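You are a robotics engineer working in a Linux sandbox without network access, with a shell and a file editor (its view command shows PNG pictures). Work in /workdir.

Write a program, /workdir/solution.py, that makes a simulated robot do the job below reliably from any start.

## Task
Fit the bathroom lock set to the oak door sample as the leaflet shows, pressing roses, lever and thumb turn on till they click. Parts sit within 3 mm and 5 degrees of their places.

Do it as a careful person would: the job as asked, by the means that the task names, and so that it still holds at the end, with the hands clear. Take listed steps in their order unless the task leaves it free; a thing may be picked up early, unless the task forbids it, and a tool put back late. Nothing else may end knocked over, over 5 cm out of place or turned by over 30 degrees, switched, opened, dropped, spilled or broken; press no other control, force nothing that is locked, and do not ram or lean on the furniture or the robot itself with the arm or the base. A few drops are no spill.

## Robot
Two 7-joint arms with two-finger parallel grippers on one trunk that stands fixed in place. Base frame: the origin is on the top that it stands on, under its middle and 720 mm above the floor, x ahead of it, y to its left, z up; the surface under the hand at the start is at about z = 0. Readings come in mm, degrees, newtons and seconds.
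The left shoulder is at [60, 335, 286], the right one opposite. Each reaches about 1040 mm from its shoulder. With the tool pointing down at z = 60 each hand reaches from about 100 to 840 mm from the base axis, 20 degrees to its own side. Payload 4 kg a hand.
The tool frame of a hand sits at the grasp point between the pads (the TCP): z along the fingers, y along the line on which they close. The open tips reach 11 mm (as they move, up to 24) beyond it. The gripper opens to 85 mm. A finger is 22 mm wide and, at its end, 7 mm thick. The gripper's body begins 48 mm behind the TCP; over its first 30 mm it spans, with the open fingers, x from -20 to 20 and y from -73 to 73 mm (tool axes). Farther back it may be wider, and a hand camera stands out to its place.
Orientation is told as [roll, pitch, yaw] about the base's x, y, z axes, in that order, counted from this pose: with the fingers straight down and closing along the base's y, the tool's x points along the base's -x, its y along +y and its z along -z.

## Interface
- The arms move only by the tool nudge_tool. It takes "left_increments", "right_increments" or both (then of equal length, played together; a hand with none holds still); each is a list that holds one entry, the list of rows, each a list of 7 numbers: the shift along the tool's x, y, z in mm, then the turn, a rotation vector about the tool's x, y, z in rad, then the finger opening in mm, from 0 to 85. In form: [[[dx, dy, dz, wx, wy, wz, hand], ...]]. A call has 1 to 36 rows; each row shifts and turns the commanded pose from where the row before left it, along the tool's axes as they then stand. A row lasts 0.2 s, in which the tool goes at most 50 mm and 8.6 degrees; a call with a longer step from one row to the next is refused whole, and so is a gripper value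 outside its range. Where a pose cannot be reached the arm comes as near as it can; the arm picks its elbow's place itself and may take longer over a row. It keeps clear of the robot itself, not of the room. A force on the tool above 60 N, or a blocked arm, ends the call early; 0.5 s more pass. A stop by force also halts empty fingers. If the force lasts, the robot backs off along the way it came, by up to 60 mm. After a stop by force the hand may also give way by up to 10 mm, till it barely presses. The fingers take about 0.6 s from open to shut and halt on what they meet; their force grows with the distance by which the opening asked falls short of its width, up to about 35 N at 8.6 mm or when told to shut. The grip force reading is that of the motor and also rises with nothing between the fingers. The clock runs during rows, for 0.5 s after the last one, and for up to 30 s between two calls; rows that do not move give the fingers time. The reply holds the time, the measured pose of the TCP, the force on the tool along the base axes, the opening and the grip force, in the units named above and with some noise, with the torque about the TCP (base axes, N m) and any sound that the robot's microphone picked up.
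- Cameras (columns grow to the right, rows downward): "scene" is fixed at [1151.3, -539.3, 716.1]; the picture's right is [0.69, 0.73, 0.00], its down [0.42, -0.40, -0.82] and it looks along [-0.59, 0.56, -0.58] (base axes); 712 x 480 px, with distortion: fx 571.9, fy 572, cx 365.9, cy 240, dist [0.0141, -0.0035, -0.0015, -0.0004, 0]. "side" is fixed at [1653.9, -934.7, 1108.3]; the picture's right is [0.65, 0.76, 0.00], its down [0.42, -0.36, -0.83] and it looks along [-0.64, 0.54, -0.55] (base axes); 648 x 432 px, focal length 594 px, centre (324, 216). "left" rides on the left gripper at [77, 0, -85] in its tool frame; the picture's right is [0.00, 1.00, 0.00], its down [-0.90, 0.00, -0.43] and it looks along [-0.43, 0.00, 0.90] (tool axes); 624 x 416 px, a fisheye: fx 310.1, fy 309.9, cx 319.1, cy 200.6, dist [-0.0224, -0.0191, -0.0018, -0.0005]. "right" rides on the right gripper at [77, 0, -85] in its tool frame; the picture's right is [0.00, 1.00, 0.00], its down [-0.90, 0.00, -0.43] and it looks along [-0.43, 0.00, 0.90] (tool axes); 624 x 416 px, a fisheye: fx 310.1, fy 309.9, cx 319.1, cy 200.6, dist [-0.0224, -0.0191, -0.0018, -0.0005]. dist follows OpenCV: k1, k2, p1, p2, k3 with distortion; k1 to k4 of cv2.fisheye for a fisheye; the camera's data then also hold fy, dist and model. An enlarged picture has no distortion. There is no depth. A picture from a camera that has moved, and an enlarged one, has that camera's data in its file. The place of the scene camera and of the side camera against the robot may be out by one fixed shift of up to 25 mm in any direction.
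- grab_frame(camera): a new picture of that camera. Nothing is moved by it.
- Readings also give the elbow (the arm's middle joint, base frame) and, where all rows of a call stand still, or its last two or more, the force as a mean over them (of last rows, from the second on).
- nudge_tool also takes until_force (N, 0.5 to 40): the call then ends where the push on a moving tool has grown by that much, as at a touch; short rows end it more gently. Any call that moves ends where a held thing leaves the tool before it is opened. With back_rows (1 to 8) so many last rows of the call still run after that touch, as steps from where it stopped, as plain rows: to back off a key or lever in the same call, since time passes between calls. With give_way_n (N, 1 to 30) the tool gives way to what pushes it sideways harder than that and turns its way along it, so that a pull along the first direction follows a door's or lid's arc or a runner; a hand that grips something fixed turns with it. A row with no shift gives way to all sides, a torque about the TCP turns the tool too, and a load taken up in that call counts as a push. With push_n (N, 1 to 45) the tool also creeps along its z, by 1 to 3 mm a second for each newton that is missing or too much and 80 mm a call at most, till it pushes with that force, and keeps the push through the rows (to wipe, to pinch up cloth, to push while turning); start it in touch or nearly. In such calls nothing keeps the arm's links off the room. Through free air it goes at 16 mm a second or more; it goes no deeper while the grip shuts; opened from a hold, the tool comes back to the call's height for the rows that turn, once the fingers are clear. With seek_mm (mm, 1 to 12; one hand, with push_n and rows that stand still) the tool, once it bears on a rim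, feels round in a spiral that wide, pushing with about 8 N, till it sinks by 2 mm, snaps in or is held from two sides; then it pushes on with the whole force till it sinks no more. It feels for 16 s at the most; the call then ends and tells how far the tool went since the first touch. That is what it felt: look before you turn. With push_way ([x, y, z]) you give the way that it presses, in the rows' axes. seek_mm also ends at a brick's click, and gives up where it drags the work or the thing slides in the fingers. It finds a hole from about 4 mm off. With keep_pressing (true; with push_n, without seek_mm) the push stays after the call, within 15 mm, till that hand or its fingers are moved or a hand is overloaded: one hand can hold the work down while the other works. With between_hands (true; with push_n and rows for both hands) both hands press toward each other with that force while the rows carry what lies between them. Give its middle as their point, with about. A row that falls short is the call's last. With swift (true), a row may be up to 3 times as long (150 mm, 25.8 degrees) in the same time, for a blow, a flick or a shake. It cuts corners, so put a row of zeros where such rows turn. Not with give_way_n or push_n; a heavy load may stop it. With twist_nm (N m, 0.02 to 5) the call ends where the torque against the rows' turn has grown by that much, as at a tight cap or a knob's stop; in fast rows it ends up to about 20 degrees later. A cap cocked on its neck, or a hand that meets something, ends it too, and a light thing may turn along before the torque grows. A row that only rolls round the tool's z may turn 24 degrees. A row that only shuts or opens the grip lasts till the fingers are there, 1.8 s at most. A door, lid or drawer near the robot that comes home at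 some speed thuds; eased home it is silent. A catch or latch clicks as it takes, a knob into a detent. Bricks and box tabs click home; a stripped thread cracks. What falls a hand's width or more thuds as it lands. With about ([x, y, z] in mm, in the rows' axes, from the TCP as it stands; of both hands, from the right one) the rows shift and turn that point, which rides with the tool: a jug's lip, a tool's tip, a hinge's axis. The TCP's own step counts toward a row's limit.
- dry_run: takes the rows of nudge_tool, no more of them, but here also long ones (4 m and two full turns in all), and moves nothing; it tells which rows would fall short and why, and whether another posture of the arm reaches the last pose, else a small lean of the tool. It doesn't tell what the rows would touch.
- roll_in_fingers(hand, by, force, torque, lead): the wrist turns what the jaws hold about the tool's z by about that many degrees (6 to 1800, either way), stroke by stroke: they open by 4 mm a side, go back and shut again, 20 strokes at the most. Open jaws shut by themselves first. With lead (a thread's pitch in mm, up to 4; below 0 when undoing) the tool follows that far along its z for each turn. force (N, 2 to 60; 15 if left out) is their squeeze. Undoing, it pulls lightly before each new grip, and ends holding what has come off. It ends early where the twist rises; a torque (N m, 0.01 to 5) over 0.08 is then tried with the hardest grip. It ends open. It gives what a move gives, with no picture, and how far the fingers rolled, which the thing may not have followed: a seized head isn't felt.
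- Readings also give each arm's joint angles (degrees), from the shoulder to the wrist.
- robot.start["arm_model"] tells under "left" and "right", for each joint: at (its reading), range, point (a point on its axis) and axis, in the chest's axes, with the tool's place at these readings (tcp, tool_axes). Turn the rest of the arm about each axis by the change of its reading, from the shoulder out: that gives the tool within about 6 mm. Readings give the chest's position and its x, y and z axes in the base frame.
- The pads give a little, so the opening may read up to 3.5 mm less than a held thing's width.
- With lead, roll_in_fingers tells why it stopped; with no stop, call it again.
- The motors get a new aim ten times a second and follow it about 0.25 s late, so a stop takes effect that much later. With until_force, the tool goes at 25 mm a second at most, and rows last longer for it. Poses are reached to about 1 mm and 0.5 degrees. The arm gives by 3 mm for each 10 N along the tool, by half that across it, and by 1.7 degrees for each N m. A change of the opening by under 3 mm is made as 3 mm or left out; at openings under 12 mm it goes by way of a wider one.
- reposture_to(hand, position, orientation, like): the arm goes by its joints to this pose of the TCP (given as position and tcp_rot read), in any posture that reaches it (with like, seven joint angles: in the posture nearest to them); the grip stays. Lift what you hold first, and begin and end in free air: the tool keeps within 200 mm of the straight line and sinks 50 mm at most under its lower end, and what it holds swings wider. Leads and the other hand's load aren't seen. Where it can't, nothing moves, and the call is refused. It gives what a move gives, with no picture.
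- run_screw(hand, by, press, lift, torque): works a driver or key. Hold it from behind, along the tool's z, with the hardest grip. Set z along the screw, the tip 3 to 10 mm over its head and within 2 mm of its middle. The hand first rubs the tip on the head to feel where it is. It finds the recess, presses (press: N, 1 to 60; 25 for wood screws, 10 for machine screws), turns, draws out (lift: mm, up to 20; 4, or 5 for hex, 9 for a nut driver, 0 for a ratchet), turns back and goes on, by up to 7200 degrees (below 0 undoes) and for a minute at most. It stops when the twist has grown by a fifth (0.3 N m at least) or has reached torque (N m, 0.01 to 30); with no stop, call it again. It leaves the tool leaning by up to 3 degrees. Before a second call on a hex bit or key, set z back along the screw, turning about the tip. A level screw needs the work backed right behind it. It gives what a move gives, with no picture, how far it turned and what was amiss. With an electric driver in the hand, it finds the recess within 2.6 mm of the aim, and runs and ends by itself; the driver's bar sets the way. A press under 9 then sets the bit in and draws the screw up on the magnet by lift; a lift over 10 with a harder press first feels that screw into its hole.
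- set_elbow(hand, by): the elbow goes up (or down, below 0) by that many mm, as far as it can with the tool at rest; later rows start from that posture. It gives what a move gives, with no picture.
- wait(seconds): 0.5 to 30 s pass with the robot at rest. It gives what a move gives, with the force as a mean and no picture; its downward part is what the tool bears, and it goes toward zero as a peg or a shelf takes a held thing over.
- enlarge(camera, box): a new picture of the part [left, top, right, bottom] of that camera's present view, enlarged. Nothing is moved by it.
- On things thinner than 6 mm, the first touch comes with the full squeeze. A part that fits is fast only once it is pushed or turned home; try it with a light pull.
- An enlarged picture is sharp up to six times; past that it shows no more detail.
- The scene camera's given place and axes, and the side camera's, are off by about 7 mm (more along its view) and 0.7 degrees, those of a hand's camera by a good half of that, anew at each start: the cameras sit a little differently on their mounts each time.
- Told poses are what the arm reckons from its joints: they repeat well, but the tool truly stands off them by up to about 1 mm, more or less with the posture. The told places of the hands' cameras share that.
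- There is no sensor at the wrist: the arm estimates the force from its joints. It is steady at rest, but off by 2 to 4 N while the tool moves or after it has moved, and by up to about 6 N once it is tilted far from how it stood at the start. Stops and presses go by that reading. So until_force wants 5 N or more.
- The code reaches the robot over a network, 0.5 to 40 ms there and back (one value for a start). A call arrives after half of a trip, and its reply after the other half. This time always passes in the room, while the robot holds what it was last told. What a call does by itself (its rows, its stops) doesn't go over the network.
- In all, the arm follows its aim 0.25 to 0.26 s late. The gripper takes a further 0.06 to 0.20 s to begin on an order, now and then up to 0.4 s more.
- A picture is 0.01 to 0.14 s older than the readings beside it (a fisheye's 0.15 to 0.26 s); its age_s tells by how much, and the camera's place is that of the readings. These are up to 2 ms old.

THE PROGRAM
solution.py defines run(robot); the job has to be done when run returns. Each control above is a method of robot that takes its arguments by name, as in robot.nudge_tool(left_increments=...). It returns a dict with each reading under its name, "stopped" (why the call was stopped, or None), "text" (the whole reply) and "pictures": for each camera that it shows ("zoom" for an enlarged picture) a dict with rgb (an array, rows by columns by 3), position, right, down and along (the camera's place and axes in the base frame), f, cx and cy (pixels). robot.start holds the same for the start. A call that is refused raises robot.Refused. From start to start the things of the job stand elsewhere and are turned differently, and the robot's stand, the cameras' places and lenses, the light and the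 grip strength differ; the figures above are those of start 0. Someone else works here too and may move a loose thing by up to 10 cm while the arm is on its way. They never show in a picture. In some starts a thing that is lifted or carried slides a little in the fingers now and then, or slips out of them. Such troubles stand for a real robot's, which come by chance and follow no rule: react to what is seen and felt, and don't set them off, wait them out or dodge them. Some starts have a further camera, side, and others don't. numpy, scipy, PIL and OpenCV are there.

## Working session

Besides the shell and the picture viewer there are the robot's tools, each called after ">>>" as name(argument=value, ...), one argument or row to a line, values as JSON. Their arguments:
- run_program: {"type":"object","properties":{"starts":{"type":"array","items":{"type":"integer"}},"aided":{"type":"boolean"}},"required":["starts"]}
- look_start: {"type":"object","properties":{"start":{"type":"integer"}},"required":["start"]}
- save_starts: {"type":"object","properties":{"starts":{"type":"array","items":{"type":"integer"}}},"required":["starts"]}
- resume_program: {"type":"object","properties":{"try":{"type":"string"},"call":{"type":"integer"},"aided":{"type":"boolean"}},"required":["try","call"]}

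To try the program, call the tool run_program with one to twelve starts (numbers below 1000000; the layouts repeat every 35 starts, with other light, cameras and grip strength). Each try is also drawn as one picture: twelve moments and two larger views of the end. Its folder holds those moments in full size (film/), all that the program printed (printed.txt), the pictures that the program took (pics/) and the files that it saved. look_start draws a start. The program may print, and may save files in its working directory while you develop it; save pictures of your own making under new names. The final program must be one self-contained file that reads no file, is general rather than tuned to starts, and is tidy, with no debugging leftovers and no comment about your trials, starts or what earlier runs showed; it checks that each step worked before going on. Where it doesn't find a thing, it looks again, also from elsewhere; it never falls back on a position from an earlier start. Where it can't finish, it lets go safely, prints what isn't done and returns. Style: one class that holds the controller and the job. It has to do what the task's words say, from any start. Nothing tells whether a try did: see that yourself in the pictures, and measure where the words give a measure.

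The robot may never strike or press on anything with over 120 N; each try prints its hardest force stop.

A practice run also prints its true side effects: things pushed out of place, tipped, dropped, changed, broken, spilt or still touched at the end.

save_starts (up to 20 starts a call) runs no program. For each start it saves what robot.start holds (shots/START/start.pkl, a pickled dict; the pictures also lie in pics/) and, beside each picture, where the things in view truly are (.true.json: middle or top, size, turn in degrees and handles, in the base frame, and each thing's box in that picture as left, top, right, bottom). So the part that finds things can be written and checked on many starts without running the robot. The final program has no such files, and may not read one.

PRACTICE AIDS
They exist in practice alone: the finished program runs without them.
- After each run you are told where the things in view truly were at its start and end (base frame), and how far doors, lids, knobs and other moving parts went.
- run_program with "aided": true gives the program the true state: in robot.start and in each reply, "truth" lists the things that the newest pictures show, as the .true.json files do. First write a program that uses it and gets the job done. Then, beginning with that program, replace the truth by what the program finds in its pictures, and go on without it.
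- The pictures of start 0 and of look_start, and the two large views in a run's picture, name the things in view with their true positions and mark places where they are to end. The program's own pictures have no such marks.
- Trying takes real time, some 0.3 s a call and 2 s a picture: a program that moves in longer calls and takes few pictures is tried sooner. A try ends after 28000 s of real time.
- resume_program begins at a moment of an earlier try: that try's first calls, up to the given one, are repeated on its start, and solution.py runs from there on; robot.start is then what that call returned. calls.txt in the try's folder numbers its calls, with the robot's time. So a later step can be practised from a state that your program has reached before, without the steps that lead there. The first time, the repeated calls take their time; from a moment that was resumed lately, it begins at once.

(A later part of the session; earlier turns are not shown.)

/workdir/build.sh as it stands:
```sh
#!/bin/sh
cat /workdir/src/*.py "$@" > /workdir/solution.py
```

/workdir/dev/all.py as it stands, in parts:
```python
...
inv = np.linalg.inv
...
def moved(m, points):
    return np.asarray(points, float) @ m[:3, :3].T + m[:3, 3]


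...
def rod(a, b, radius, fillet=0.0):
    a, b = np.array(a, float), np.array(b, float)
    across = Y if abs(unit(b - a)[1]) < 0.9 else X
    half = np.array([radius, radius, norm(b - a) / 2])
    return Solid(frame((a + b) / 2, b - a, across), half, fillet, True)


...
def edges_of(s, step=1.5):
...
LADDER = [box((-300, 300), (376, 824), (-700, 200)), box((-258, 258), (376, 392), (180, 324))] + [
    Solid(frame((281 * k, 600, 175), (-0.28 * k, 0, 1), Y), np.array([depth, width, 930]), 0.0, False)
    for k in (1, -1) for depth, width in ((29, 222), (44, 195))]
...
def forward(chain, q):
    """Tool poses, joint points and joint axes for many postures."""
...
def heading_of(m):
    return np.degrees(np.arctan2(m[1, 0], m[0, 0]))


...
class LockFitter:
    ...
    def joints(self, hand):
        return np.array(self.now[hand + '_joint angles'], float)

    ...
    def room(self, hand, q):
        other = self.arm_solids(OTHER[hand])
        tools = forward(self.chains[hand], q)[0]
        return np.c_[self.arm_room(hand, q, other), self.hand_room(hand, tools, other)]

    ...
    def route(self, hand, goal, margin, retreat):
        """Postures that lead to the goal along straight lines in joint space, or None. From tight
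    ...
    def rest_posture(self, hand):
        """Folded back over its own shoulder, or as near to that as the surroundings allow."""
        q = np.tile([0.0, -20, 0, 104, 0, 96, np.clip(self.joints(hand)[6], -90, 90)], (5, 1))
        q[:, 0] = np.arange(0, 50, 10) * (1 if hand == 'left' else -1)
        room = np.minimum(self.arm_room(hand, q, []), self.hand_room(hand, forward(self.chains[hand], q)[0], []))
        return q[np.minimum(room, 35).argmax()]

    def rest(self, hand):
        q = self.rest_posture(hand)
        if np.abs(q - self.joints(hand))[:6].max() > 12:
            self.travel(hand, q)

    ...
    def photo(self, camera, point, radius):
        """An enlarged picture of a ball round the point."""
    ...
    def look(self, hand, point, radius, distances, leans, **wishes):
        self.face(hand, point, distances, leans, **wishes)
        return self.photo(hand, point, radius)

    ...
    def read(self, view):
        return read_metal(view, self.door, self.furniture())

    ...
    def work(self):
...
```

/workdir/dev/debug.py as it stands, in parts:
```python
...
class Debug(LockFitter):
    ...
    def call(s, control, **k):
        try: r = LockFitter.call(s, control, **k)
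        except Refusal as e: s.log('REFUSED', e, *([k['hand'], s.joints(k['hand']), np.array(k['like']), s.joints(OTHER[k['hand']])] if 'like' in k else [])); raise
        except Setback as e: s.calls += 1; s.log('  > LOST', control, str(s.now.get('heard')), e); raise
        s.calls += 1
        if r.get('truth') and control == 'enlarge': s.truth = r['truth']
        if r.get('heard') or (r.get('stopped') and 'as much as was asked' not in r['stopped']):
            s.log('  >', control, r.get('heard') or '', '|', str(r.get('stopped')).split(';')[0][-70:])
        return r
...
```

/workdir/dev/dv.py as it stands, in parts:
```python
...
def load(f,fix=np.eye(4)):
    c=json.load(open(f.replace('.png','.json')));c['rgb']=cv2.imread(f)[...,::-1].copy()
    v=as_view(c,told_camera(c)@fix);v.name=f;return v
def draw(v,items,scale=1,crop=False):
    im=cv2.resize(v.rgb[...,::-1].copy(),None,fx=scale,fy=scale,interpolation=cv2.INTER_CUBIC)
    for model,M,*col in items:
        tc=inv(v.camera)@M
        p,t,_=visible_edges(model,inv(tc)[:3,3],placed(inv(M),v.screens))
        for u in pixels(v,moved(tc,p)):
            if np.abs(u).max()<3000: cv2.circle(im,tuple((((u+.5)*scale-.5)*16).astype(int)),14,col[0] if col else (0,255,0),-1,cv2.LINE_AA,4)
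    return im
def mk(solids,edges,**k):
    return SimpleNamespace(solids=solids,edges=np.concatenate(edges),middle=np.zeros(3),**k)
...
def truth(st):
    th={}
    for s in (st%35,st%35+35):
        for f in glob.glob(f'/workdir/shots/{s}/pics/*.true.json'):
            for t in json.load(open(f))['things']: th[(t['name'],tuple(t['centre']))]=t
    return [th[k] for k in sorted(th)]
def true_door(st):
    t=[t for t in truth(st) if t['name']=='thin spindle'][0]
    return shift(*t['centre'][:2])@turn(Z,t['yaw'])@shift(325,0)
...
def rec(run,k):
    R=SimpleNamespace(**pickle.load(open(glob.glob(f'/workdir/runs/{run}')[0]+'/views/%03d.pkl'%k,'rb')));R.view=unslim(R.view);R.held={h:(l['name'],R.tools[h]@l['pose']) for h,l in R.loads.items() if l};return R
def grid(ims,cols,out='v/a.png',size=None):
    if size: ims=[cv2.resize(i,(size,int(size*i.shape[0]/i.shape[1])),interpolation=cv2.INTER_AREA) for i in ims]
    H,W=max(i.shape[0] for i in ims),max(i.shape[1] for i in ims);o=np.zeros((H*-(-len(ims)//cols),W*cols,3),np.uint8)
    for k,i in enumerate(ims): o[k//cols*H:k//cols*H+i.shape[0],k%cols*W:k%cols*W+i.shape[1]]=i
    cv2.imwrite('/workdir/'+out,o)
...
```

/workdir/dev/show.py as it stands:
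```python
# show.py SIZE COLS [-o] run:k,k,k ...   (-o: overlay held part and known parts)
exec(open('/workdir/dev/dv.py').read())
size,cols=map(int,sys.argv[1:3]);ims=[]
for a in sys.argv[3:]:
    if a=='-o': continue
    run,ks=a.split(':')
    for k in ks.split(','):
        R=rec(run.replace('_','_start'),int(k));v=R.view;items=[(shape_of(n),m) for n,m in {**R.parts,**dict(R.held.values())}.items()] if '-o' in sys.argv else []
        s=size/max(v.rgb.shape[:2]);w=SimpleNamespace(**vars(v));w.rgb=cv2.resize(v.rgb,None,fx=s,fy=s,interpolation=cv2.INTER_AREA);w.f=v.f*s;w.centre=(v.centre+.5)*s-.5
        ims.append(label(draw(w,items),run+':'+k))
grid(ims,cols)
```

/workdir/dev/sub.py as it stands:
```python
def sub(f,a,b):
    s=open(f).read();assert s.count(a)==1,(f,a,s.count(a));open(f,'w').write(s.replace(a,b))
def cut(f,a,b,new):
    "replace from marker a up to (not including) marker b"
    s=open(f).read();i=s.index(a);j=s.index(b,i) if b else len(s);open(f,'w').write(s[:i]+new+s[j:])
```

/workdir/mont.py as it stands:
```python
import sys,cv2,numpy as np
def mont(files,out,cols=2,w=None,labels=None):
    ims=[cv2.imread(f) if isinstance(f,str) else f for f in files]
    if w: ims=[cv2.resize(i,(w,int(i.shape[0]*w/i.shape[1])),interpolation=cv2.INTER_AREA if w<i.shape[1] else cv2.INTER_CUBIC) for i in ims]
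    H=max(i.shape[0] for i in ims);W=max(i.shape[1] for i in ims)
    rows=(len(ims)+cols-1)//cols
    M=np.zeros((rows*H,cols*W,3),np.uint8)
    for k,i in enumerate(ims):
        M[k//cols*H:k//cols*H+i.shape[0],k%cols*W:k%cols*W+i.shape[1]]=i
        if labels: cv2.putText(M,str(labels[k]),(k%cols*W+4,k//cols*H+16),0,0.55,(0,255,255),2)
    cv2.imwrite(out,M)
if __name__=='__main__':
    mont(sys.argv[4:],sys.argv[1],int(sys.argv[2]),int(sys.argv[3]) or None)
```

>>> run_program(
  starts=[0,2,4,6,7,8,10,11],
  aided=true,
)

```text
start 0: the program ran to its end; ended at 942 s after 467 calls; force stops 0; side effects: none; picture: runs/024_start0/film.png
truly, at the start (base frame, mm): tubular latch middle [304.0, -29.0, 11.0], turned 103.0 degrees; thick spindle middle [105.0, 115.0, 46.0], turned 0.0 degrees; tubular bolt middle [168.0, -47.0, 10.0], turned 21.0 degrees; thin spindle middle [105.0, 50.0, 42.0], turned 0.0 degrees; door rose middle [780.0, -72.0, 9.0], turned 76.0 degrees; door rose middle [635.0, 165.0, 10.0], turned -174.0 degrees; lever handle middle [724.0, 96.0, 24.0], turned 8.0 degrees; thumb turn middle [488.0, -36.0, 10.0], turned 153.0 degrees
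truly, at the end (base frame, mm): tubular latch middle [385.0, 81.0, 44.0], turned 0.0 degrees; thick spindle middle [385.0, 107.0, 52.0], turned 0.0 degrees; tubular bolt middle [470.0, 86.0, 44.0], turned 0.0 degrees; thin spindle middle [470.0, 107.0, 48.0], turned -90.0 degrees; door rose middle [385.0, 107.0, 66.0], turned 0.0 degrees; door rose middle [470.0, 107.0, 66.0], turned 180.0 degrees; lever handle middle [383.0, 159.0, 95.0], turned 2.0 degrees; thumb turn middle [470.0, 107.0, 87.0], turned -180.0 degrees; step ladder middle [430.0, 650.0, 175.0], turned 90.0 degrees
The lock set is fitted.

start 2: the program ran to its end; ended at 1129 s after 552 calls; force stops 0; side effects: none; picture: runs/024_start2/film.png
truly, at the start (base frame, mm): tubular latch middle [291.0, -149.0, 11.0], turned 27.0 degrees; thick spindle middle [155.0, 115.0, 46.0], turned 0.0 degrees; tubular bolt middle [311.0, 96.0, 20.0], turned 94.0 degrees; thin spindle middle [155.0, 50.0, 42.0], turned 0.0 degrees; door rose middle [541.0, 23.0, 9.0], turned -160.0 degrees; door rose middle [583.0, -162.0, 9.0], turned -67.0 degrees; lever handle middle [901.0, 42.0, 10.0], turned 73.0 degrees; thumb turn middle [617.0, -57.0, 10.0], turned -161.0 degrees
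truly, at the end (base frame, mm): tubular latch middle [435.0, 81.0, 44.0], turned -180.0 degrees; thick spindle middle [435.0, 107.0, 52.0], turned 0.0 degrees; tubular bolt middle [520.0, 86.0, 44.0], turned 0.0 degrees; thin spindle middle [520.0, 107.0, 48.0], turned 89.0 degrees; door rose middle [520.0, 107.0, 66.0], turned 179.0 degrees; door rose middle [435.0, 107.0, 66.0], turned 0.0 degrees; lever handle middle [435.0, 159.0, 95.0], turned 0.0 degrees; thumb turn middle [520.0, 107.0, 87.0], turned 180.0 degrees; step ladder middle [480.0, 650.0, 175.0], turned 90.0 degrees
latch: the latch has slipped out of the fingers
latch: it is no longer where it was
first rose: it stops 8 mm short
The lock set is fitted.

start 4: the program ran to its end; ended at 973 s after 479 calls; force stops 0; side effects: none; picture: runs/024_start4/film.png
truly, at the start (base frame, mm): tubular latch middle [551.0, -27.0, 11.0], turned 128.0 degrees; thick spindle middle [155.0, 115.0, 46.0], turned 0.0 degrees; tubular bolt middle [416.0, -46.0, 10.0], turned 7.0 degrees; thin spindle middle [155.0, 50.0, 42.0], turned 0.0 degrees; door rose middle [675.0, 35.0, 14.0], turned 0.0 degrees; door rose middle [718.0, -113.0, 9.0], turned -101.0 degrees; lever handle middle [833.0, 32.0, 21.0], turned -11.0 degrees; thumb turn middle [689.0, 103.0, 24.0], turned -70.0 degrees; step ladder middle [480.0, 650.0, 175.0], turned 90.0 degrees; lock set leaflet middle [779.0, 279.0, 133.0], turned -6.0 degrees
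truly, at the end (base frame, mm): tubular latch middle [435.0, 81.0, 44.0], turned 0.0 degrees; thick spindle middle [435.0, 107.0, 52.0], turned 0.0 degrees; tubular bolt middle [520.0, 86.0, 44.0], turned 0.0 degrees; thin spindle middle [520.0, 108.0, 48.0], turned 90.0 degrees; door rose middle [520.0, 107.0, 66.0], turned -1.0 degrees; door rose middle [435.0, 107.0, 66.0], turned -180.0 degrees; lever handle middle [435.0, 159.0, 95.0], turned 0.0 degrees; thumb turn middle [520.0, 107.0, 87.0], turned -179.0 degrees; step ladder middle [480.0, 650.0, 175.0], turned 90.0 degrees
The lock set is fitted.

start 6: the program ran to its end; ended at 1528 s after 718 calls; force stops 0; side effects: none; picture: runs/024_start6/film.png
truly, at the start (base frame, mm): tubular latch middle [251.0, -41.0, 11.0], turned -48.0 degrees; thick spindle middle [105.0, 115.0, 46.0], turned 0.0 degrees; tubular bolt middle [270.0, 146.0, 14.0], turned 16.0 degrees; thin spindle middle [105.0, 50.0, 42.0], turned 0.0 degrees; door rose middle [364.0, 210.0, 9.0], turned -20.0 degrees; door rose middle [637.0, -128.0, 9.0], turned 2.0 degrees; lever handle middle [671.0, 44.0, 24.0], turned -106.0 degrees; thumb turn middle [495.0, -45.0, 10.0], turned -21.0 degrees; step ladder middle [430.0, 650.0, 175.0], turned 90.0 degrees; lock set leaflet middle [755.0, 286.0, 133.0], turned -2.0 degrees
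truly, at the end (base frame, mm): tubular latch middle [385.0, 81.0, 44.0], turned 0.0 degrees; thick spindle middle [385.0, 107.0, 52.0], turned -90.0 degrees; tubular bolt middle [470.0, 86.0, 44.0], turned 0.0 degrees; thin spindle middle [470.0, 107.0, 48.0], turned -90.0 degrees; door rose middle [470.0, 107.0, 66.0], turned -179.0 degrees; door rose middle [385.0, 107.0, 66.0], turned -180.0 degrees; lever handle middle [385.0, 159.0, 95.0], turned 0.0 degrees; thumb turn middle [470.0, 107.0, 87.0], turned -180.0 degrees; step ladder middle [430.0, 650.0, 175.0], turned 90.0 degrees
latch: the latch has slipped out of the fingers
latch: it is no longer where it was
second rose: the fingers did not get it
second rose: it is no longer where it was
second rose: it stops 5 mm short
second rose: it stops 6 mm short
second rose: the second rose does not go home
The lock set is fitted.

start 7: the program ran to its end; ended at 1368 s after 679 calls; force stops 0; side effects: none; picture: runs/024_start7/film.png
truly, at the start (base frame, mm): tubular latch middle [303.0, 62.0, 22.0], turned 105.0 degrees; thick spindle middle [155.0, 115.0, 46.0], turned 0.0 degrees; tubular bolt middle [167.0, 171.0, 13.0], turned -82.0 degrees; thin spindle middle [155.0, 50.0, 42.0], turned 0.0 degrees; door rose middle [494.0, -12.0, 9.0], turned -103.0 degrees; door rose middle [423.0, -117.0, 9.0], turned -140.0 degrees; lever handle middle [849.0, 142.0, 17.0], turned 59.0 degrees; thumb turn middle [689.0, -66.0, 10.0], turned -87.0 degrees; step ladder middle [480.0, 650.0, 175.0], turned 90.0 degrees; lock set leaflet middle [850.0, 314.0, 133.0], turned 0.0 degrees
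truly, at the end (base frame, mm): tubular latch middle [435.0, 81.0, 44.0], turned 0.0 degrees; thick spindle middle [435.0, 107.0, 52.0], turned 0.0 degrees; tubular bolt middle [520.0, 86.0, 44.0], turned 180.0 degrees; thin spindle middle [520.0, 107.0, 48.0], turned 90.0 degrees; door rose middle [435.0, 107.0, 66.0], turned -180.0 degrees; door rose middle [520.0, 107.0, 66.0], turned -180.0 degrees; lever handle middle [435.0, 159.0, 95.0], turned 0.0 degrees; thumb turn middle [520.0, 107.0, 87.0], turned 178.0 degrees; step ladder middle [480.0, 650.0, 175.0], turned 90.0 degrees
latch: the latch has slipped out of the fingers
second rose: it stops 8 mm short
second rose: it stops 8 mm short
second rose: it stops 8 mm short
second rose: the second rose does not go home
lever: the lever has slipped out of the fingers
lever: the lever has slipped out of the fingers
The lock set is fitted.

start 8: the program ran to its end; ended at 1170 s after 607 calls; force stops 0; side effects: none; picture: runs/024_start8/film.png
truly, at the start (base frame, mm): tubular latch middle [357.0, -54.0, 11.0], turned -92.0 degrees; thick spindle middle [155.0, 115.0, 46.0], turned 0.0 degrees; tubular bolt middle [282.0, 286.0, 10.0], turned 93.0 degrees; thin spindle middle [155.0, 50.0, 42.0], turned 0.0 degrees; door rose middle [500.0, -36.0, 9.0], turned 81.0 degrees; door rose middle [680.0, -138.0, 9.0], turned 110.0 degrees; lever handle middle [847.0, 61.0, 14.0], turned -12.0 degrees; thumb turn middle [663.0, 46.0, 24.0], turned -160.0 degrees; step ladder middle [480.0, 650.0, 175.0], turned 90.0 degrees
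truly, at the end (base frame, mm): tubular latch middle [435.0, 81.0, 44.0], turned 0.0 degrees; thick spindle middle [435.0, 107.0, 52.0], turned -90.0 degrees; tubular bolt middle [520.0, 86.0, 44.0], turned 0.0 degrees; thin spindle middle [520.0, 107.0, 48.0], turned 90.0 degrees; door rose middle [435.0, 107.0, 66.0], turned 0.0 degrees; door rose middle [520.0, 107.0, 66.0], turned 1.0 degrees; lever handle middle [435.0, 159.0, 95.0], turned 0.0 degrees; thumb turn middle [520.0, 107.0, 87.0], turned -180.0 degrees; step ladder middle [480.0, 650.0, 175.0], turned 90.0 degrees
thick spindle: the thick spindle has slipped out of the fingers
first rose: the first rose has slipped out of the fingers
first rose: the first rose has slipped out of the fingers
second rose: the second rose has slipped out of the fingers
lever: the lever has slipped out of the fingers
The lock set is fitted.

start 10: the program ran to its end; ended at 667 s after 345 calls; force stops 0; side effects: none; picture: runs/024_start10/film.png
truly, at the start (base frame, mm): tubular latch middle [551.0, -64.0, 11.0], turned -75.0 degrees; thick spindle middle [155.0, 115.0, 46.0], turned 0.0 degrees; tubular bolt middle [298.0, 211.0, 10.0], turned 92.0 degrees; thin spindle middle [155.0, 50.0, 42.0], turned 0.0 degrees; door rose middle [653.0, -111.0, 9.0], turned 174.0 degrees; door rose middle [436.0, -36.0, 9.0], turned -46.0 degrees; lever handle middle [829.0, -92.0, 10.0], turned -78.0 degrees; thumb turn middle [739.0, 96.0, 24.0], turned 118.0 degrees; step ladder middle [480.0, 650.0, 175.0], turned 90.0 degrees
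truly, at the end (base frame, mm): tubular latch middle [435.0, 81.0, 44.0], turned 0.0 degrees; thick spindle middle [435.0, 107.0, 52.0], turned -90.0 degrees; tubular bolt middle [520.0, 86.0, 44.0], turned 0.0 degrees; thin spindle middle [520.0, 107.0, 48.0], turned 90.0 degrees; door rose middle [435.0, 107.0, 66.0], turned -180.0 degrees; door rose middle [520.0, 107.0, 66.0], turned 0.0 degrees; lever handle middle [829.0, -92.0, 10.0], turned -78.0 degrees; thumb turn middle [739.0, 96.0, 24.0], turned 118.0 degrees; step ladder middle [480.0, 650.0, 175.0], turned 90.0 degrees
first rose: the left hand did not arrive: stopped (left hand): the arm was blocked (arm near the other arm); the commanded pose is now the measured one
lever: neither hand can get a look at it
lever: neither hand can get a look at it
lever: neither hand can get a look at it
lever: neither hand can get a look at it
lever: neither hand can get a look at it
lever: neither hand can get a look at it
lever: neither hand can get a look at it
lever: neither hand can get a look at it
lever: neither hand can get a look at it
lever: neither hand can get a look at it
lever: neither hand can get a look at it
lever: neither hand can get a look at it
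The lever could not be fitted.
Not fitted: lever, thumb turn

start 11: the program ran to its end; ended at 991 s after 488 calls; force stops 0; side effects: none; picture: runs/024_start11/film.png
truly, at the start (base frame, mm): tubular latch middle [434.0, -48.0, 11.0], turned 153.0 degrees; thick spindle middle [155.0, 115.0, 46.0], turned 0.0 degrees; tubular bolt middle [426.0, 217.0, 10.0], turned 62.0 degrees; thin spindle middle [155.0, 50.0, 42.0], turned 0.0 degrees; door rose middle [608.0, 32.0, 9.0], turned 106.0 degrees; door rose middle [674.0, -93.0, 9.0], turned 143.0 degrees; lever handle middle [812.0, 133.0, 24.0], turned 87.0 degrees; thumb turn middle [856.0, 17.0, 10.0], turned 45.0 degrees; step ladder middle [480.0, 650.0, 175.0], turned 90.0 degrees; lock set leaflet middle [814.0, 303.0, 133.0], turned -3.0 degrees
truly, at the end (base frame, mm): tubular latch middle [435.0, 81.0, 44.0], turned 0.0 degrees; thick spindle middle [435.0, 107.0, 52.0], turned -90.0 degrees; tubular bolt middle [520.0, 86.0, 44.0], turned -180.0 degrees; thin spindle middle [520.0, 108.0, 48.0], turned 0.0 degrees; door rose middle [520.0, 107.0, 66.0], turned 180.0 degrees; door rose middle [435.0, 107.0, 66.0], turned -180.0 degrees; lever handle middle [435.0, 159.0, 95.0], turned 0.0 degrees; thumb turn middle [520.0, 107.0, 87.0], turned -180.0 degrees; step ladder middle [479.0, 651.0, 175.0], turned 90.0 degrees
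bolt: the left hand did not arrive: stopped (left hand): the arm was blocked (upper arm on something outside); the commanded pose is now the measured one
The lock set is fitted.
```

```bash
cd /workdir; f() { grep -v 'feel\|slide_in' runs/024_start$1/log.txt | cut -c1-220; }; f 10 | sed -n '/fit_part thin/,$p' | head -50; echo; f 11 | sed -n '/fit_part latch/,/fit_part bolt/p'; for s in 0 2 4 6 7 8 10 11; do grep -c REFUSED runs/024_start$s/log.txt; tail -1 runs/024_start$s/log.txt; done; grep -h 'reposture\|blocked' runs/024_start10/calls.txt | tail -3 | cut -c1-400
```

```text
 460 c237 fit_part thin spindle v38-44 
 468 c243  locate first rose v45-46 sc0.90  err [-0.3 -1.3 -0.5] tilt 0/0 yaw -75
 468 c243  plan_pick first rose  right cost 0.2 lean 0 w52 open 70 fits True
 483 c250   grip right first rose  gap 50.4
 485 c251  pick first rose v47-47 m0.52
 494 c257   check_load right  sup 153/320 32/213 change [-0.3  0.  -0.1  0.  -0.2 -0. ] gap 50.4 err [-0.2  0.3 -1.2] tilt 54/54 yaw -83
 494 c257  find_lugs right v48-49 err [-0.2  0.3 -1.2] tilt 54/54 yaw 0
 512 c261    REFUSED reposture_to was refused: it found no way there; nothing moved left [ 52.    1.1 -15.1 114.3  31.5  83.8  11. ] [ 78.9  30.9 -13.7 111.9  52.9  79.8  30.6] [  57.    44.6   15.4   71.8  -12.    65.4 
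 513 c262      > reposture_to  | stopped (left hand): the arm was blocked (arm near the other arm)
 513 c262   !! align right first rose the left hand did not arrive: stopped (left hand): the arm was blocked (arm near the other arm); the commanded pose is now the measured one
 514 c264  !! insert right the left hand did not arrive: stopped (left hand): the arm was blocked (arm near the other arm); the commanded pose is now the measured one
 527 c273    check_load right  sup 152/319 134/230 change [-0.6 -0.5 -0.2  0.   0.2 -0. ] gap 50.4 err [ 0.4 -0.2 -1. ] tilt 0/0 yaw -0
 535 c278    check_load right  sup 148/317 139/230 change [-0.  -0.3  0.2  0.1 -0.   0. ] gap 50.4 err [ 0.4  0.6 -1.2] tilt 0/0 yaw -0
 541 c279   align right first rose v50-53 
 541 c279   spindle_top thick spindle  [ 0.5 -0.4 80. ]
 552 c287  insert right v50-53 
 572 c296      > nudge_tool snap | 14 (right hand): the force on the tool changed by as much as was asked
 575 c298  push first rose  left 0.8
 575 c298 fit_part first rose v45-53 
 582 c304  locate second rose v54-55 sc0.86  err [-0.3 -1.3 -0.4] tilt 0/0 yaw -41
 582 c304  plan_pick second rose  right cost 0.3 lean 0 w52 open 70 fits True
 596 c312   grip right second rose  gap 52.0
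 598 c313  pick second rose v56-56 m0.51
 609 c319   check_load right  sup 143/339 30/208 change [-0.3 -0.  -0.3 -0.4 -0.1 -0. ] gap 52.0 err [-0.   0.6 -0.8] tilt 48/48 yaw -48
 609 c319  find_lugs right v57-58 err [-0.   0.6 -0.8] tilt 48/48 yaw -1
 632 c328    check_load right  sup 180/334 113/197 change [-0.3 -0.3  0.4 -0.   0.3  0. ] gap 52.0 err [ 0.4  0.5 -1. ] tilt 0/0 yaw 0
 641 c333    check_load right  sup 168/332 112/197 change [-0.  -0.1  0.1  0.   0.1  0. ] gap 52.0 err [ 0.3  0.3 -1. ] tilt 0/0 yaw 0
 647 c334   align right second rose v59-62 
 647 c334   spindle_top thin spindle  [ 0.9 -0.1 72. ]
 656 c340      > nudge_tool snap | 14 (right hand): the force on the tool changed by as much as was asked
 659 c342  insert right v59-62 
 659 c342 fit_part second rose v54-62 
 666 c344  !! locate lever neither hand can get a look at it
 666 c344  !! locate lever neither hand can get a look at it
 666 c344  !! locate lever neither hand can get a look at it
 666 c344  !! locate lever neither hand can get a look at it
 666 c344  !! locate lever neither hand can get a look at it
 666 c344  !! locate lever neither hand can get a look at it
 666 c344  !! locate lever neither hand can get a look at it
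 666 c344  !! locate lever neither hand can get a look at it
 666 c344  !! locate lever neither hand can get a look at it
 666 c344  !! locate lever neither hand can get a look at it
 666 c344  !! locate lever neither hand can get a look at it
 666 c344  !! locate lever neither hand can get a look at it
 666 c344 !! fit_part lever The lever could not be fitted.
 666 c344 END cpu 142

 215 c101 fit_part latch v17-23 
 227 c107  locate bolt v24-25 sc0.90  err [-0.1 -0.8  0.6] tilt 4/4 yaw -0
 227 c107  plan_pick bolt  left cost 3.4 lean 3 w20 open 38 fits False
 240 c114   grip left bolt  gap 19.9
 242 c115  pick bolt v26-26 m0.68
 245 c117   REFUSED reposture_to was refused: it found no way there; nothing moved left [  32.7   23.6   20.2  116.5  -38.1   57.6 -136. ] [  4.   52.7 -11.2 114.  -95.7  94.8 -83.8] [  0.3 -20.    0.4 104.   -0.1  95.9 
 248 c118   REFUSED reposture_to was refused: it found no way there; nothing moved left [  18.5   38.1    4.6  115.   -66.7   76.3 -110.3] [  4.   52.7 -11.2 114.  -95.7  94.8 -83.8] [  0.3 -20.    0.4 104.   -0.1  95.9 
 257 c125   check_load left  sup 189/348 35/397 change [ 1.2  0.5  1.7 -0.   1.5 -0.4] gap 19.9 err [-1.7 -0.9 -0.1] tilt 105/105 yaw -0
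 269 c129   grip right bolt  gap 19.9
 272 c131  hand_over left v27-28 
 273 c132     > reposture_to  | pped (left hand): the arm was blocked (upper arm on something outside)
 273 c132  !! insert right the left hand did not arrive: stopped (left hand): the arm was blocked (upper arm on something outside); the commanded pose is now the measured one
 278 c133   REFUSED reposture_to was refused: it found no way there; nothing moved right [-20.2  27.  -15.6 113.7 -75.6  73.7  66.3] [  40.2   43.5   10.9   78.7   -8.9   58.6 -117.5] [ 17.  -19.8  -1.8 103.8  -0.5  96.1
 296 c141    check_load right  sup 48/370 197/391 change [-0.1 -0.8  1.5  0.  -1.  -0.1] gap 19.9 err [ 0.7  0.4 -1.2] tilt 1/179 yaw 0
 305 c146    check_load right  sup 47/370 201/392 change [ 0.1 -0.1  0.1  0.  -0.  -0. ] gap 19.9 err [ 1.2  0.3 -0.7] tilt 0/180 yaw -0
 311 c147   align right bolt v29-32 
 316 c150  insert right v29-32 
 336 c159  push bolt  left -0.5
 336 c159 fit_part bolt v24-32 
4
 942 c463 END cpu 188
2
1128 c550 END cpu 241
0
 972 c479 END cpu 199
0
1528 c718 END cpu 325
4
1368 c675 END cpu 275
4
1170 c603 END cpu 246
1
 666 c344 END cpu 142
6
 990 c482 END cpu 192
324 630.2 s reposture_to
343 662.5 s reposture_to
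344 666.5 s reposture_to
```

```bash
cd /workdir && export OMP_NUM_THREADS=1 && python3 - <<'EOF'
exec(open('/workdir/dev/dv.py').read())
for n in ('tubular latch','tubular bolt'):
    print(n,[[round(t.get('tilt',0)) for t in truth(st) if t['name']==n][:1] for st in range(35)])
print([t for t in truth(7) if t['name']=='tubular bolt'])
EOF
```

```text
tubular latch [[4], [4], [4], [4], [4], [4], [4], [8], [4], [4], [4], [4], [4], [4], [4], [4], [4], [4], [4], [9], [8], [4], [4], [4], [1], [4], [4], [4], [4], [4], [4], [4], [4], [4], [4]]
tubular bolt [[4], [4], [12], [9], [4], [9], [8], [10], [4], [4], [4], [4], [4], [4], [4], [4], [4], [4], [10], [4], [9], [1], [4], [4], [4], [9], [4], [4], [4], [4], [4], [22], [4], [4], [4]]
[{'name': 'tubular bolt', 'centre': [167.0, 171.0, 13.0], 'size': [44.0, 75.0, 25.0], 'yaw': -82.0, 'tilt': 10, 'foot_top_z': [-6.0, 31.0], 'box': [174, -114, 251, -52]}]
```

```bash
cd /workdir && export OMP_NUM_THREADS=1 && grep -v 'feel\|slide_in' runs/024_start2/log.txt | cut -c1-200 | sed -n '4,22p'; python3 dev/show.py 460 3 024_11:25,27,28,30,32,21
```

```text
 104 c59 get_bearings  v0-16 door [479.6  49.9   0.7] 0.0 scene True leaflet True
 132 c65  locate latch v17-18 sc0.82  err [ 0.6 -0.2 -0.1] tilt 4/4 yaw -0
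 132 c65  plan_pick latch  left cost 0.4 lean 4 w20 open 38 fits True
 148 c73   grip left latch  gap 20.1
 151 c74     > LOST nudge_tool thud the latch has slipped out of the fingers
 151 c74  !! pick latch the latch has slipped out of the fingers
 152 c75    > reposture_to  | stopped (left hand): the held thing left the tool
 163 c82  !! locate latch it is no longer where it was
 197 c104  survey  v22-28 thick s[-325.   65.   46.] thin sp[-325.    0.   42.] bolt[-169.   46.   20.] first r[ 102. -212.    9.] second [ 60. -27.   9.] latch[-123. -233.   12.] lever[422.  -7.  15.
 234 c110  locate latch v29-30 sc0.85  err [ 0.2 -0.3 -0.1] tilt 4/176 yaw -0
 234 c110  plan_pick latch  left cost 0.4 lean 4 w20 open 38 fits True
 249 c118   grip left latch  gap 20.1
 251 c119  pick latch v31-31 m0.56
 263 c127    check_load left  sup 206/400 198/349 change [ 0.3  0.4 -0.3 -0.   0.7  0.1] gap 20.1 err [-0.7 -0.2  1. ] tilt 1/179 yaw 0
 272 c132    check_load left  sup 164/398 205/322 change [-0.1  0.3  0.1 -0.  -0.1  0. ] gap 20.1 err [-0.6 -0.1  0.6] tilt 0/180 yaw 0
 278 c133   align left latch v32-35 
 283 c136  insert left v32-35 
 305 c146  push latch  left 0.3
 305 c146 fit_part latch v17-35 
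```

View /workdir/v/a.png

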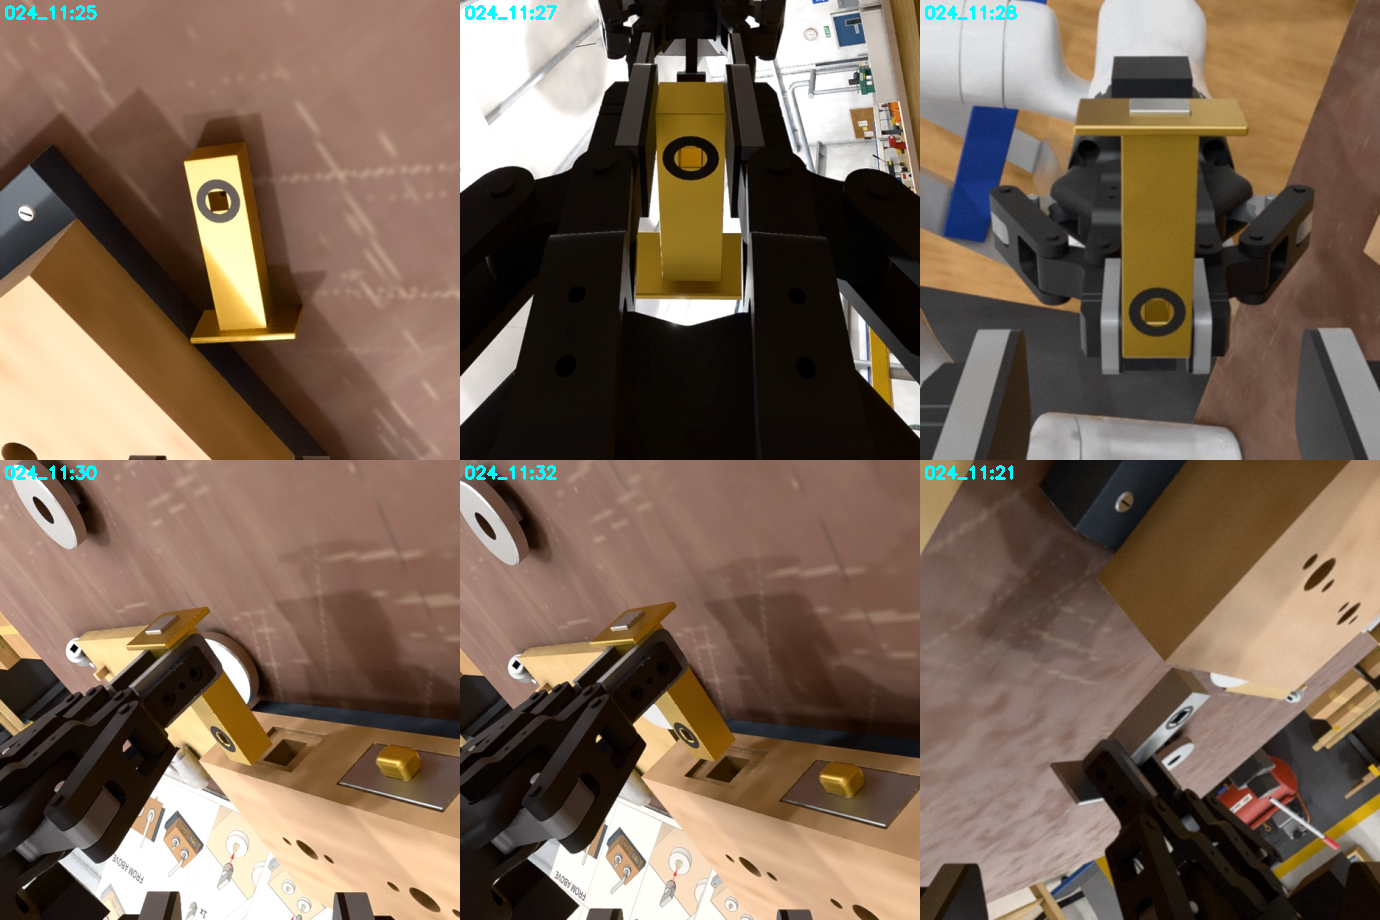

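```bash
cd /workdir && ls runs/024_start11 runs/024_start11/film | head -60; sed -n '128,137p' runs/024_start11/calls.txt | cut -c1-300; grep REFUSED runs/024_start10/log.txt; grep -h REFUSED runs/024_start*/log.txt | cut -c1-110 | sed 's/^.*REFUSED//' | cut -c1-80 | sort | uniq -c
```

```text
runs/024_start11:
calls.txt
film
film.png
log.txt
pics
printed.txt
solution.py
state101.pkl
state115.pkl
state131.pkl
state133.pkl
state159.pkl
state175.pkl
state211.pkl
state226.pkl
state261.pkl
state278.pkl
state284.pkl
state308.pkl
state323.pkl
state330.pkl
state362.pkl
state377.pkl
state392.pkl
state415.pkl
state431.pkl
state444.pkl
state59.pkl
state74.pkl
views

runs/024_start11/film:
00_0s.png
01_42s.png
02_68s.png
03_130s.png
04_191s.png
05_239s.png
06_339s.png
07_422s.png
08_582s.png
09_798s.png
10_892s.png
11_991s.png
128 267.9 s nudge_tool
129 269.1 s nudge_tool
130 270.0 s nudge_tool
131 271.7 s nudge_tool
132 273.4 s reposture_to
133 277.9 s reposture_to
134 283.4 s reposture_to
135 288.8 s reposture_to
136 289.7 s nudge_tool
137 294.4 s reposture_to
 512 c261    REFUSED reposture_to was refused: it found no way there; nothing moved left [ 52.    1.1 -15.1 114.3  31.5  83.8  11. ] [ 78.9  30.9 -13.7 111.9  52.9  79.8  30.6] [  57.    44.6   15.4   71.8  -12.    65.4 -145.6]
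      1  reposture_to was refused: it found no way there; nothing moved left [  18.5   3
      1  reposture_to was refused: it found no way there; nothing moved left [  32.7   2
      1  reposture_to was refused: it found no way there; nothing moved left [  9.4  71.
      1  reposture_to was refused: it found no way there; nothing moved left [ 18.5  56.
      1  reposture_to was refused: it found no way there; nothing moved left [ 22.1  41.
      1  reposture_to was refused: it found no way there; nothing moved left [ 27.6  47.
      2  reposture_to was refused: it found no way there; nothing moved left [ 39.1   9.
      1  reposture_to was refused: it found no way there; nothing moved left [ 52.    1.
      2  reposture_to was refused: it found no way there; nothing moved left [ 55.7   6.
      1  reposture_to was refused: it found no way there; nothing moved left [ 82.2  30.
      1  reposture_to was refused: it found no way there; nothing moved left [19.5 50.5 
      1  reposture_to was refused: it found no way there; nothing moved left [31.4 39.2 
      2  reposture_to was refused: it found no way there; nothing moved right [  3.   45
      1  reposture_to was refused: it found no way there; nothing moved right [ -5.4  21
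      1  reposture_to was refused: it found no way there; nothing moved right [ 15.7   9
      1  reposture_to was refused: it found no way there; nothing moved right [ 25.2  16
      1  reposture_to was refused: it found no way there; nothing moved right [-20.2  27
      1  reposture_to was refused: it found no way there; nothing moved right [20.5 69.3
```

```bash
cd /workdir && python3 - <<'EOF'
exec(open('/workdir/dev/sub.py').read())
f='/workdir/dev/debug.py'
sub(f,'''        s.calls += 1
        if r.get('truth')''','''        s.calls += 1
        with open('trace.pkl', 'ab') as f: pickle.dump(dict(c=s.calls, control=control, k=k, r={a: b for a, b in r.items() if a not in ('pictures', 'truth', 'text')}), f)
        if r.get('truth')''')
open('/workdir/dev/resume.py','w').write('''

def restore(robot, path):
    d = pickle.load(open(path, 'rb')); s = Debug.__new__(Debug); s.__dict__.update(d); s.robot, s.now = robot, robot.start
    def unslim(d):
        v = SimpleNamespace(**d); v.rgb = cv2.imdecode(d['rgb'], 1); v.blurs = {}; return v
    s.cameras = {n: unslim(v) for n, v in d['cameras'].items()}; s.depth = 0
    for k, v in dict(globals().get('NEW_FIELDS', {})).items(): s.__dict__.setdefault(k, v)
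    return s
def carry_on(s):
    s.get_bearings = lambda: None
    done = list(s.fitted); real = s.fit_part
    s.fit_part = lambda n: None if n in done else real(n)
    s.save = lambda: None
    s.work()
def run(robot):
    try: exec(open('/workdir/dev/snippet.py').read(), dict(globals(), robot=robot))
    except Exception: print(traceback.format_exc()[-1500:])
''')
open('/workdir/dev/snippet.py','w').write('''
s=restore(robot,'/workdir/runs/024_start11/state131.pkl')
print('L',s.joints('left'),'R',s.joints('right'))
q=s.rest_posture('left');print('rest',q)
way=s.route('left',q,s.margin,.5);print('way',way)
try: s.rest('left')
except Setback as e: print(e)
print('L',s.joints('left'),s.now['left_elbow'],s.room('left',s.joints('left')[None]))
''')
EOF
./build.sh dev/debug.py dev/resume.py
```

```text
(no output)
```

>>> resume_program(
  try="024_start11",
  call=131,
  aided=true,
)

```text
start 11: the program ran to its end; ended at 273 s after 1 calls; force stops 0; side effects: ladder is still touched; ds bolt is still touched; picture: runs/025_start11/film.png
truly, at the start (base frame, mm): tubular latch middle [434.0, -48.0, 11.0], turned 153.0 degrees; thick spindle middle [155.0, 115.0, 46.0], turned 0.0 degrees; tubular bolt middle [426.0, 217.0, 10.0], turned 62.0 degrees; thin spindle middle [155.0, 50.0, 42.0], turned 0.0 degrees; door rose middle [608.0, 32.0, 9.0], turned 106.0 degrees; door rose middle [674.0, -93.0, 9.0], turned 143.0 degrees; lever handle middle [812.0, 133.0, 24.0], turned 87.0 degrees; thumb turn middle [856.0, 17.0, 10.0], turned 45.0 degrees; step ladder middle [480.0, 650.0, 175.0], turned 90.0 degrees; lock set leaflet middle [814.0, 303.0, 133.0], turned -3.0 degrees
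truly, at the end (base frame, mm): tubular latch middle [435.0, 81.0, 44.0], turned 0.0 degrees; thick spindle middle [155.0, 115.0, 46.0], turned 0.0 degrees; tubular bolt middle [458.0, -72.0, 337.0], turned -43.0 degrees; thin spindle middle [155.0, 50.0, 42.0], turned 0.0 degrees; door rose middle [608.0, 32.0, 9.0], turned 106.0 degrees; door rose middle [674.0, -93.0, 9.0], turned 143.0 degrees; lever handle middle [812.0, 133.0, 24.0], turned 87.0 degrees; thumb turn middle [856.0, 17.0, 10.0], turned 45.0 degrees
L [ -6.9  56.1  -7.4 113.2 -83.  100.4 -82.9] R [-20.   26.8 -15.3 114.  -76.   73.7  66.6]
rest [ 20.  -20.    0.  104.    0.   96.  -82.9]
way [array([ 20. , -20. ,   0. , 104. ,   0. ,  96. , -82.9])]
the left hand did not arrive: stopped (left hand): the arm was blocked; the commanded pose is now the measured one
L [ -6.   52.5  -7.3 112.5 -78.9 100.1 -82.6] [390.9, 370.1, 541.9] [[16.1 68.9]]
```

```bash
cd /workdir && export OMP_NUM_THREADS=1 && python3 - <<'EOF'
exec(open('/workdir/dev/dv.py').read())
for st in range(35):
    d=true_door(st)
    for t in truth(st):
        if t['name']=='step ladder': print(st,moved(inv(d),t['centre']),t['size'],t['yaw']-heading_of(d),end=' | ');break
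EOF
ls runs/025_start11/film; cat > dev/snippet.py <<'EOF'
s=restore(robot,'/workdir/runs/024_start11/state131.pkl')
try: s.rest('left')
except Setback as e: print(e)
e=np.array(s.now['left_elbow'])
for c in ('scene','side'):
    if c in s.cameras: s.photo(c,e-(80,0,40),220)
s.look('right',e-(90,0,60),200,(450,520),(70,85,100))
EOF
```

```text
0 [  0. 600. 175.] [440.0, 1090.0, 1790.0] 90.0 | 2 [  0. 600. 175.] [440.0, 1090.0, 1790.0] 90.0 | 3 [  0. 600. 175.] [440.0, 1090.0, 1790.0] 90.0 | 4 [  0. 600. 175.] [440.0, 1090.0, 1790.0] 90.0 | 6 [  0. 600. 175.] [440.0, 1090.0, 1790.0] 90.0 | 7 [  0. 600. 175.] [440.0, 1090.0, 1790.0] 90.0 | 8 [  0. 600. 175.] [440.0, 1090.0, 1790.0] 90.0 | 10 [  0. 600. 175.] [440.0, 1090.0, 1790.0] 90.0 | 11 [  0. 600. 175.] [440.0, 1090.0, 1790.0] 90.0 | 12 [  0. 600. 175.] [440.0, 1090.0, 1790.0] 90.0 | 13 [  0. 600. 175.] [440.0, 1090.0, 1790.0] 90.0 | 14 [  0. 600. 175.] [440.0, 1090.0, 1790.0] 90.0 | 15 [  0. 600. 175.] [440.0, 1090.0, 1790.0] 90.0 | 16 [  0. 600. 175.] [440.0, 1090.0, 1790.0] 90.0 | 18 [  0. 600. 175.] [440.0, 1090.0, 1790.0] 90.0 | 19 [  0. 600. 175.] [440.0, 1090.0, 1790.0] 90.0 | 21 [  0. 600. 175.] [440.0, 1090.0, 1790.0] 90.0 | 22 [  0.27 599.63 175.  ] [440.0, 1090.0, 1790.0] 90.0 | 23 [  0. 600. 175.] [440.0, 1090.0, 1790.0] 90.0 | 24 [  0. 600. 175.] [440.0, 1090.0, 1790.0] 90.0 | 25 [  0. 600. 175.] [440.0, 1090.0, 1790.0] 90.0 | 26 [  0. 600. 175.] [440.0, 1090.0, 1790.0] 90.0 | 29 [  0. 600. 175.] [440.0, 1090.0, 1790.0] 90.0 | 30 [  0. 600. 175.] [440.0, 1090.0, 1790.0] 90.0 | 32 [  0. 600. 175.] [440.0, 1090.0, 1790.0] 90.0 | 34 [  0. 600. 175.] [440.0, 1090.0, 1790.0] 90.0 | 00_0s.png
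01_24s.png
02_35s.png
03_57s.png
04_77s.png
05_91s.png
06_130s.png
07_149s.png
08_181s.png
09_213s.png
10_239s.png
11_273s.png
```

>>> resume_program(
  try="024_start11",
  call=131,
  aided=true,
)

```text
start 11: the program ran to its end; ended at 273 s after 1 calls; force stops 0; side effects: ladder is still touched; ds bolt is still touched; picture: runs/026_start11/film.png
truly, at the start (base frame, mm): tubular latch middle [434.0, -48.0, 11.0], turned 153.0 degrees; thick spindle middle [155.0, 115.0, 46.0], turned 0.0 degrees; tubular bolt middle [426.0, 217.0, 10.0], turned 62.0 degrees; thin spindle middle [155.0, 50.0, 42.0], turned 0.0 degrees; door rose middle [608.0, 32.0, 9.0], turned 106.0 degrees; door rose middle [674.0, -93.0, 9.0], turned 143.0 degrees; lever handle middle [812.0, 133.0, 24.0], turned 87.0 degrees; thumb turn middle [856.0, 17.0, 10.0], turned 45.0 degrees; step ladder middle [480.0, 650.0, 175.0], turned 90.0 degrees; lock set leaflet middle [814.0, 303.0, 133.0], turned -3.0 degrees
truly, at the end (base frame, mm): tubular latch middle [435.0, 81.0, 44.0], turned 0.0 degrees; thick spindle middle [155.0, 115.0, 46.0], turned 0.0 degrees; tubular bolt middle [458.0, -71.0, 337.0], turned -43.0 degrees; thin spindle middle [155.0, 50.0, 42.0], turned 0.0 degrees; door rose middle [608.0, 32.0, 9.0], turned 106.0 degrees; door rose middle [674.0, -93.0, 9.0], turned 143.0 degrees; lever handle middle [812.0, 133.0, 24.0], turned 87.0 degrees; thumb turn middle [856.0, 17.0, 10.0], turned 45.0 degrees
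the left hand did not arrive: stopped (left hand): the arm was blocked (upper arm on something outside); the commanded pose is now the measured one
Traceback (most recent call last):
  File "solution.py", line 2267, in run
    try: exec(open('/workdir/dev/snippet.py').read(), dict(globals(), robot=robot))
         ~~~~^^^^^^^^^^^^^^^^^^^^^^^^^^^^^^^^^^^^^^^^^^^^^^^^^^^^^^^^^^^^^^^^^^^^^^
  File "<string>", line 6, in <module>
  File "solution.py", line 2190, in photo
    v = LockFitter.photo(s, c, p, r)
  File "solution.py", line 1396, in photo
    raise Setback(f'the {camera} camera does not face that way')
<run_path>.Setback: the scene camera does not face that way
```

```bash
cd /workdir && cat > dev/snippet.py <<'EOF'
s=restore(robot,'/workdir/runs/024_start11/state131.pkl')
try: s.rest('left')
except Setback as e: print(e)
e=np.array(s.now['left_elbow']);print(s.joints('left'))
for c in ('side',):
    if c in s.cameras: s.photo(c,e-(80,0,40),260)
s.let_go=None
s.loads['right']=None
for p,l in ((e-(90,0,60),(75,90)),):
    views=[]
    for i in range(2):
        try: views.append(s.look('right',p,200,(420,520),l,earlier=views,targets=np.array([e+(-100,-90,0)])))
        except Setback as x: print(x)
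EOF
```

```text
(no output)
```

>>> resume_program(
  try="024_start11",
  call=131,
  aided=true,
)

```text
start 11: the program ran to its end; ended at 287 s after 10 calls; force stops 0; side effects: ladder is still touched; ds bolt is still touched; picture: runs/027_start11/film.png
truly, at the start (base frame, mm): tubular latch middle [434.0, -48.0, 11.0], turned 153.0 degrees; thick spindle middle [155.0, 115.0, 46.0], turned 0.0 degrees; tubular bolt middle [426.0, 217.0, 10.0], turned 62.0 degrees; thin spindle middle [155.0, 50.0, 42.0], turned 0.0 degrees; door rose middle [608.0, 32.0, 9.0], turned 106.0 degrees; door rose middle [674.0, -93.0, 9.0], turned 143.0 degrees; lever handle middle [812.0, 133.0, 24.0], turned 87.0 degrees; thumb turn middle [856.0, 17.0, 10.0], turned 45.0 degrees; step ladder middle [480.0, 650.0, 175.0], turned 90.0 degrees; lock set leaflet middle [814.0, 303.0, 133.0], turned -3.0 degrees
truly, at the end (base frame, mm): tubular latch middle [435.0, 81.0, 44.0], turned 0.0 degrees; thick spindle middle [155.0, 115.0, 46.0], turned 0.0 degrees; tubular bolt middle [166.0, 109.0, 547.0], turned -84.0 degrees; thin spindle middle [155.0, 50.0, 42.0], turned 0.0 degrees; door rose middle [608.0, 32.0, 9.0], turned 106.0 degrees; door rose middle [674.0, -93.0, 9.0], turned 143.0 degrees; lever handle middle [812.0, 133.0, 24.0], turned 87.0 degrees; thumb turn middle [856.0, 17.0, 10.0], turned 45.0 degrees
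the left hand did not arrive: stopped (left hand): the arm was blocked; the commanded pose is now the measured one
[ -6.   53.2  -7.4 112.4 -79.4 100.2 -82.9]
```

```bash
cd /workdir && export OMP_NUM_THREADS=1 && ls runs/027_start11/views && python3 - <<'EOF'
exec(open('/workdir/dev/dv.py').read())
ims=[]
S=pickle.load(open('runs/024_start11/state131.pkl','rb'))
ch=S['chains']['left'];tools,p,ax=forward(ch,np.array([[-6.,53.2,-7.4,112.4,-79.4,100.2,-82.9]]));p=p[0];print(p,ax[0])
arm=[rod(p[1],p[3],50),rod(p[3],p[5],50)]
A=mk(arm,[edges_of(s,8) for s in arm]);L=mk(LADDER,[edges_of(s,12) for s in LADDER])
for f in sorted(glob.glob('runs/027_start11/views/*.pkl')):
    R=rec('027_start11',int(f[-7:-4]));v=R.view;v.screens=[]
    ims.append(draw(v,[(A,np.eye(4)),(L,R.door,(255,0,0))]))
grid(ims,3,size=560)
EOF
```

```text
029.pkl
030.pkl
031.pkl
[[ 60.1  329.9  157.6 ]
 [ 59.57 335.26 285.9 ]
 [226.42 359.16 411.95]
 [394.15 370.41 538.69]
 [447.47 344.75 338.74]
 [474.69 334.95 236.84]
 [442.36 174.97 274.49]] [[ 0.    0.   -1.  ]
 [-0.1   0.99  0.  ]
 [ 0.8   0.08  0.6 ]
 [-0.03  0.99 -0.1 ]
 [ 0.26 -0.09 -0.96]
 [-0.95  0.13 -0.27]
 [-0.19 -0.95  0.22]]
```

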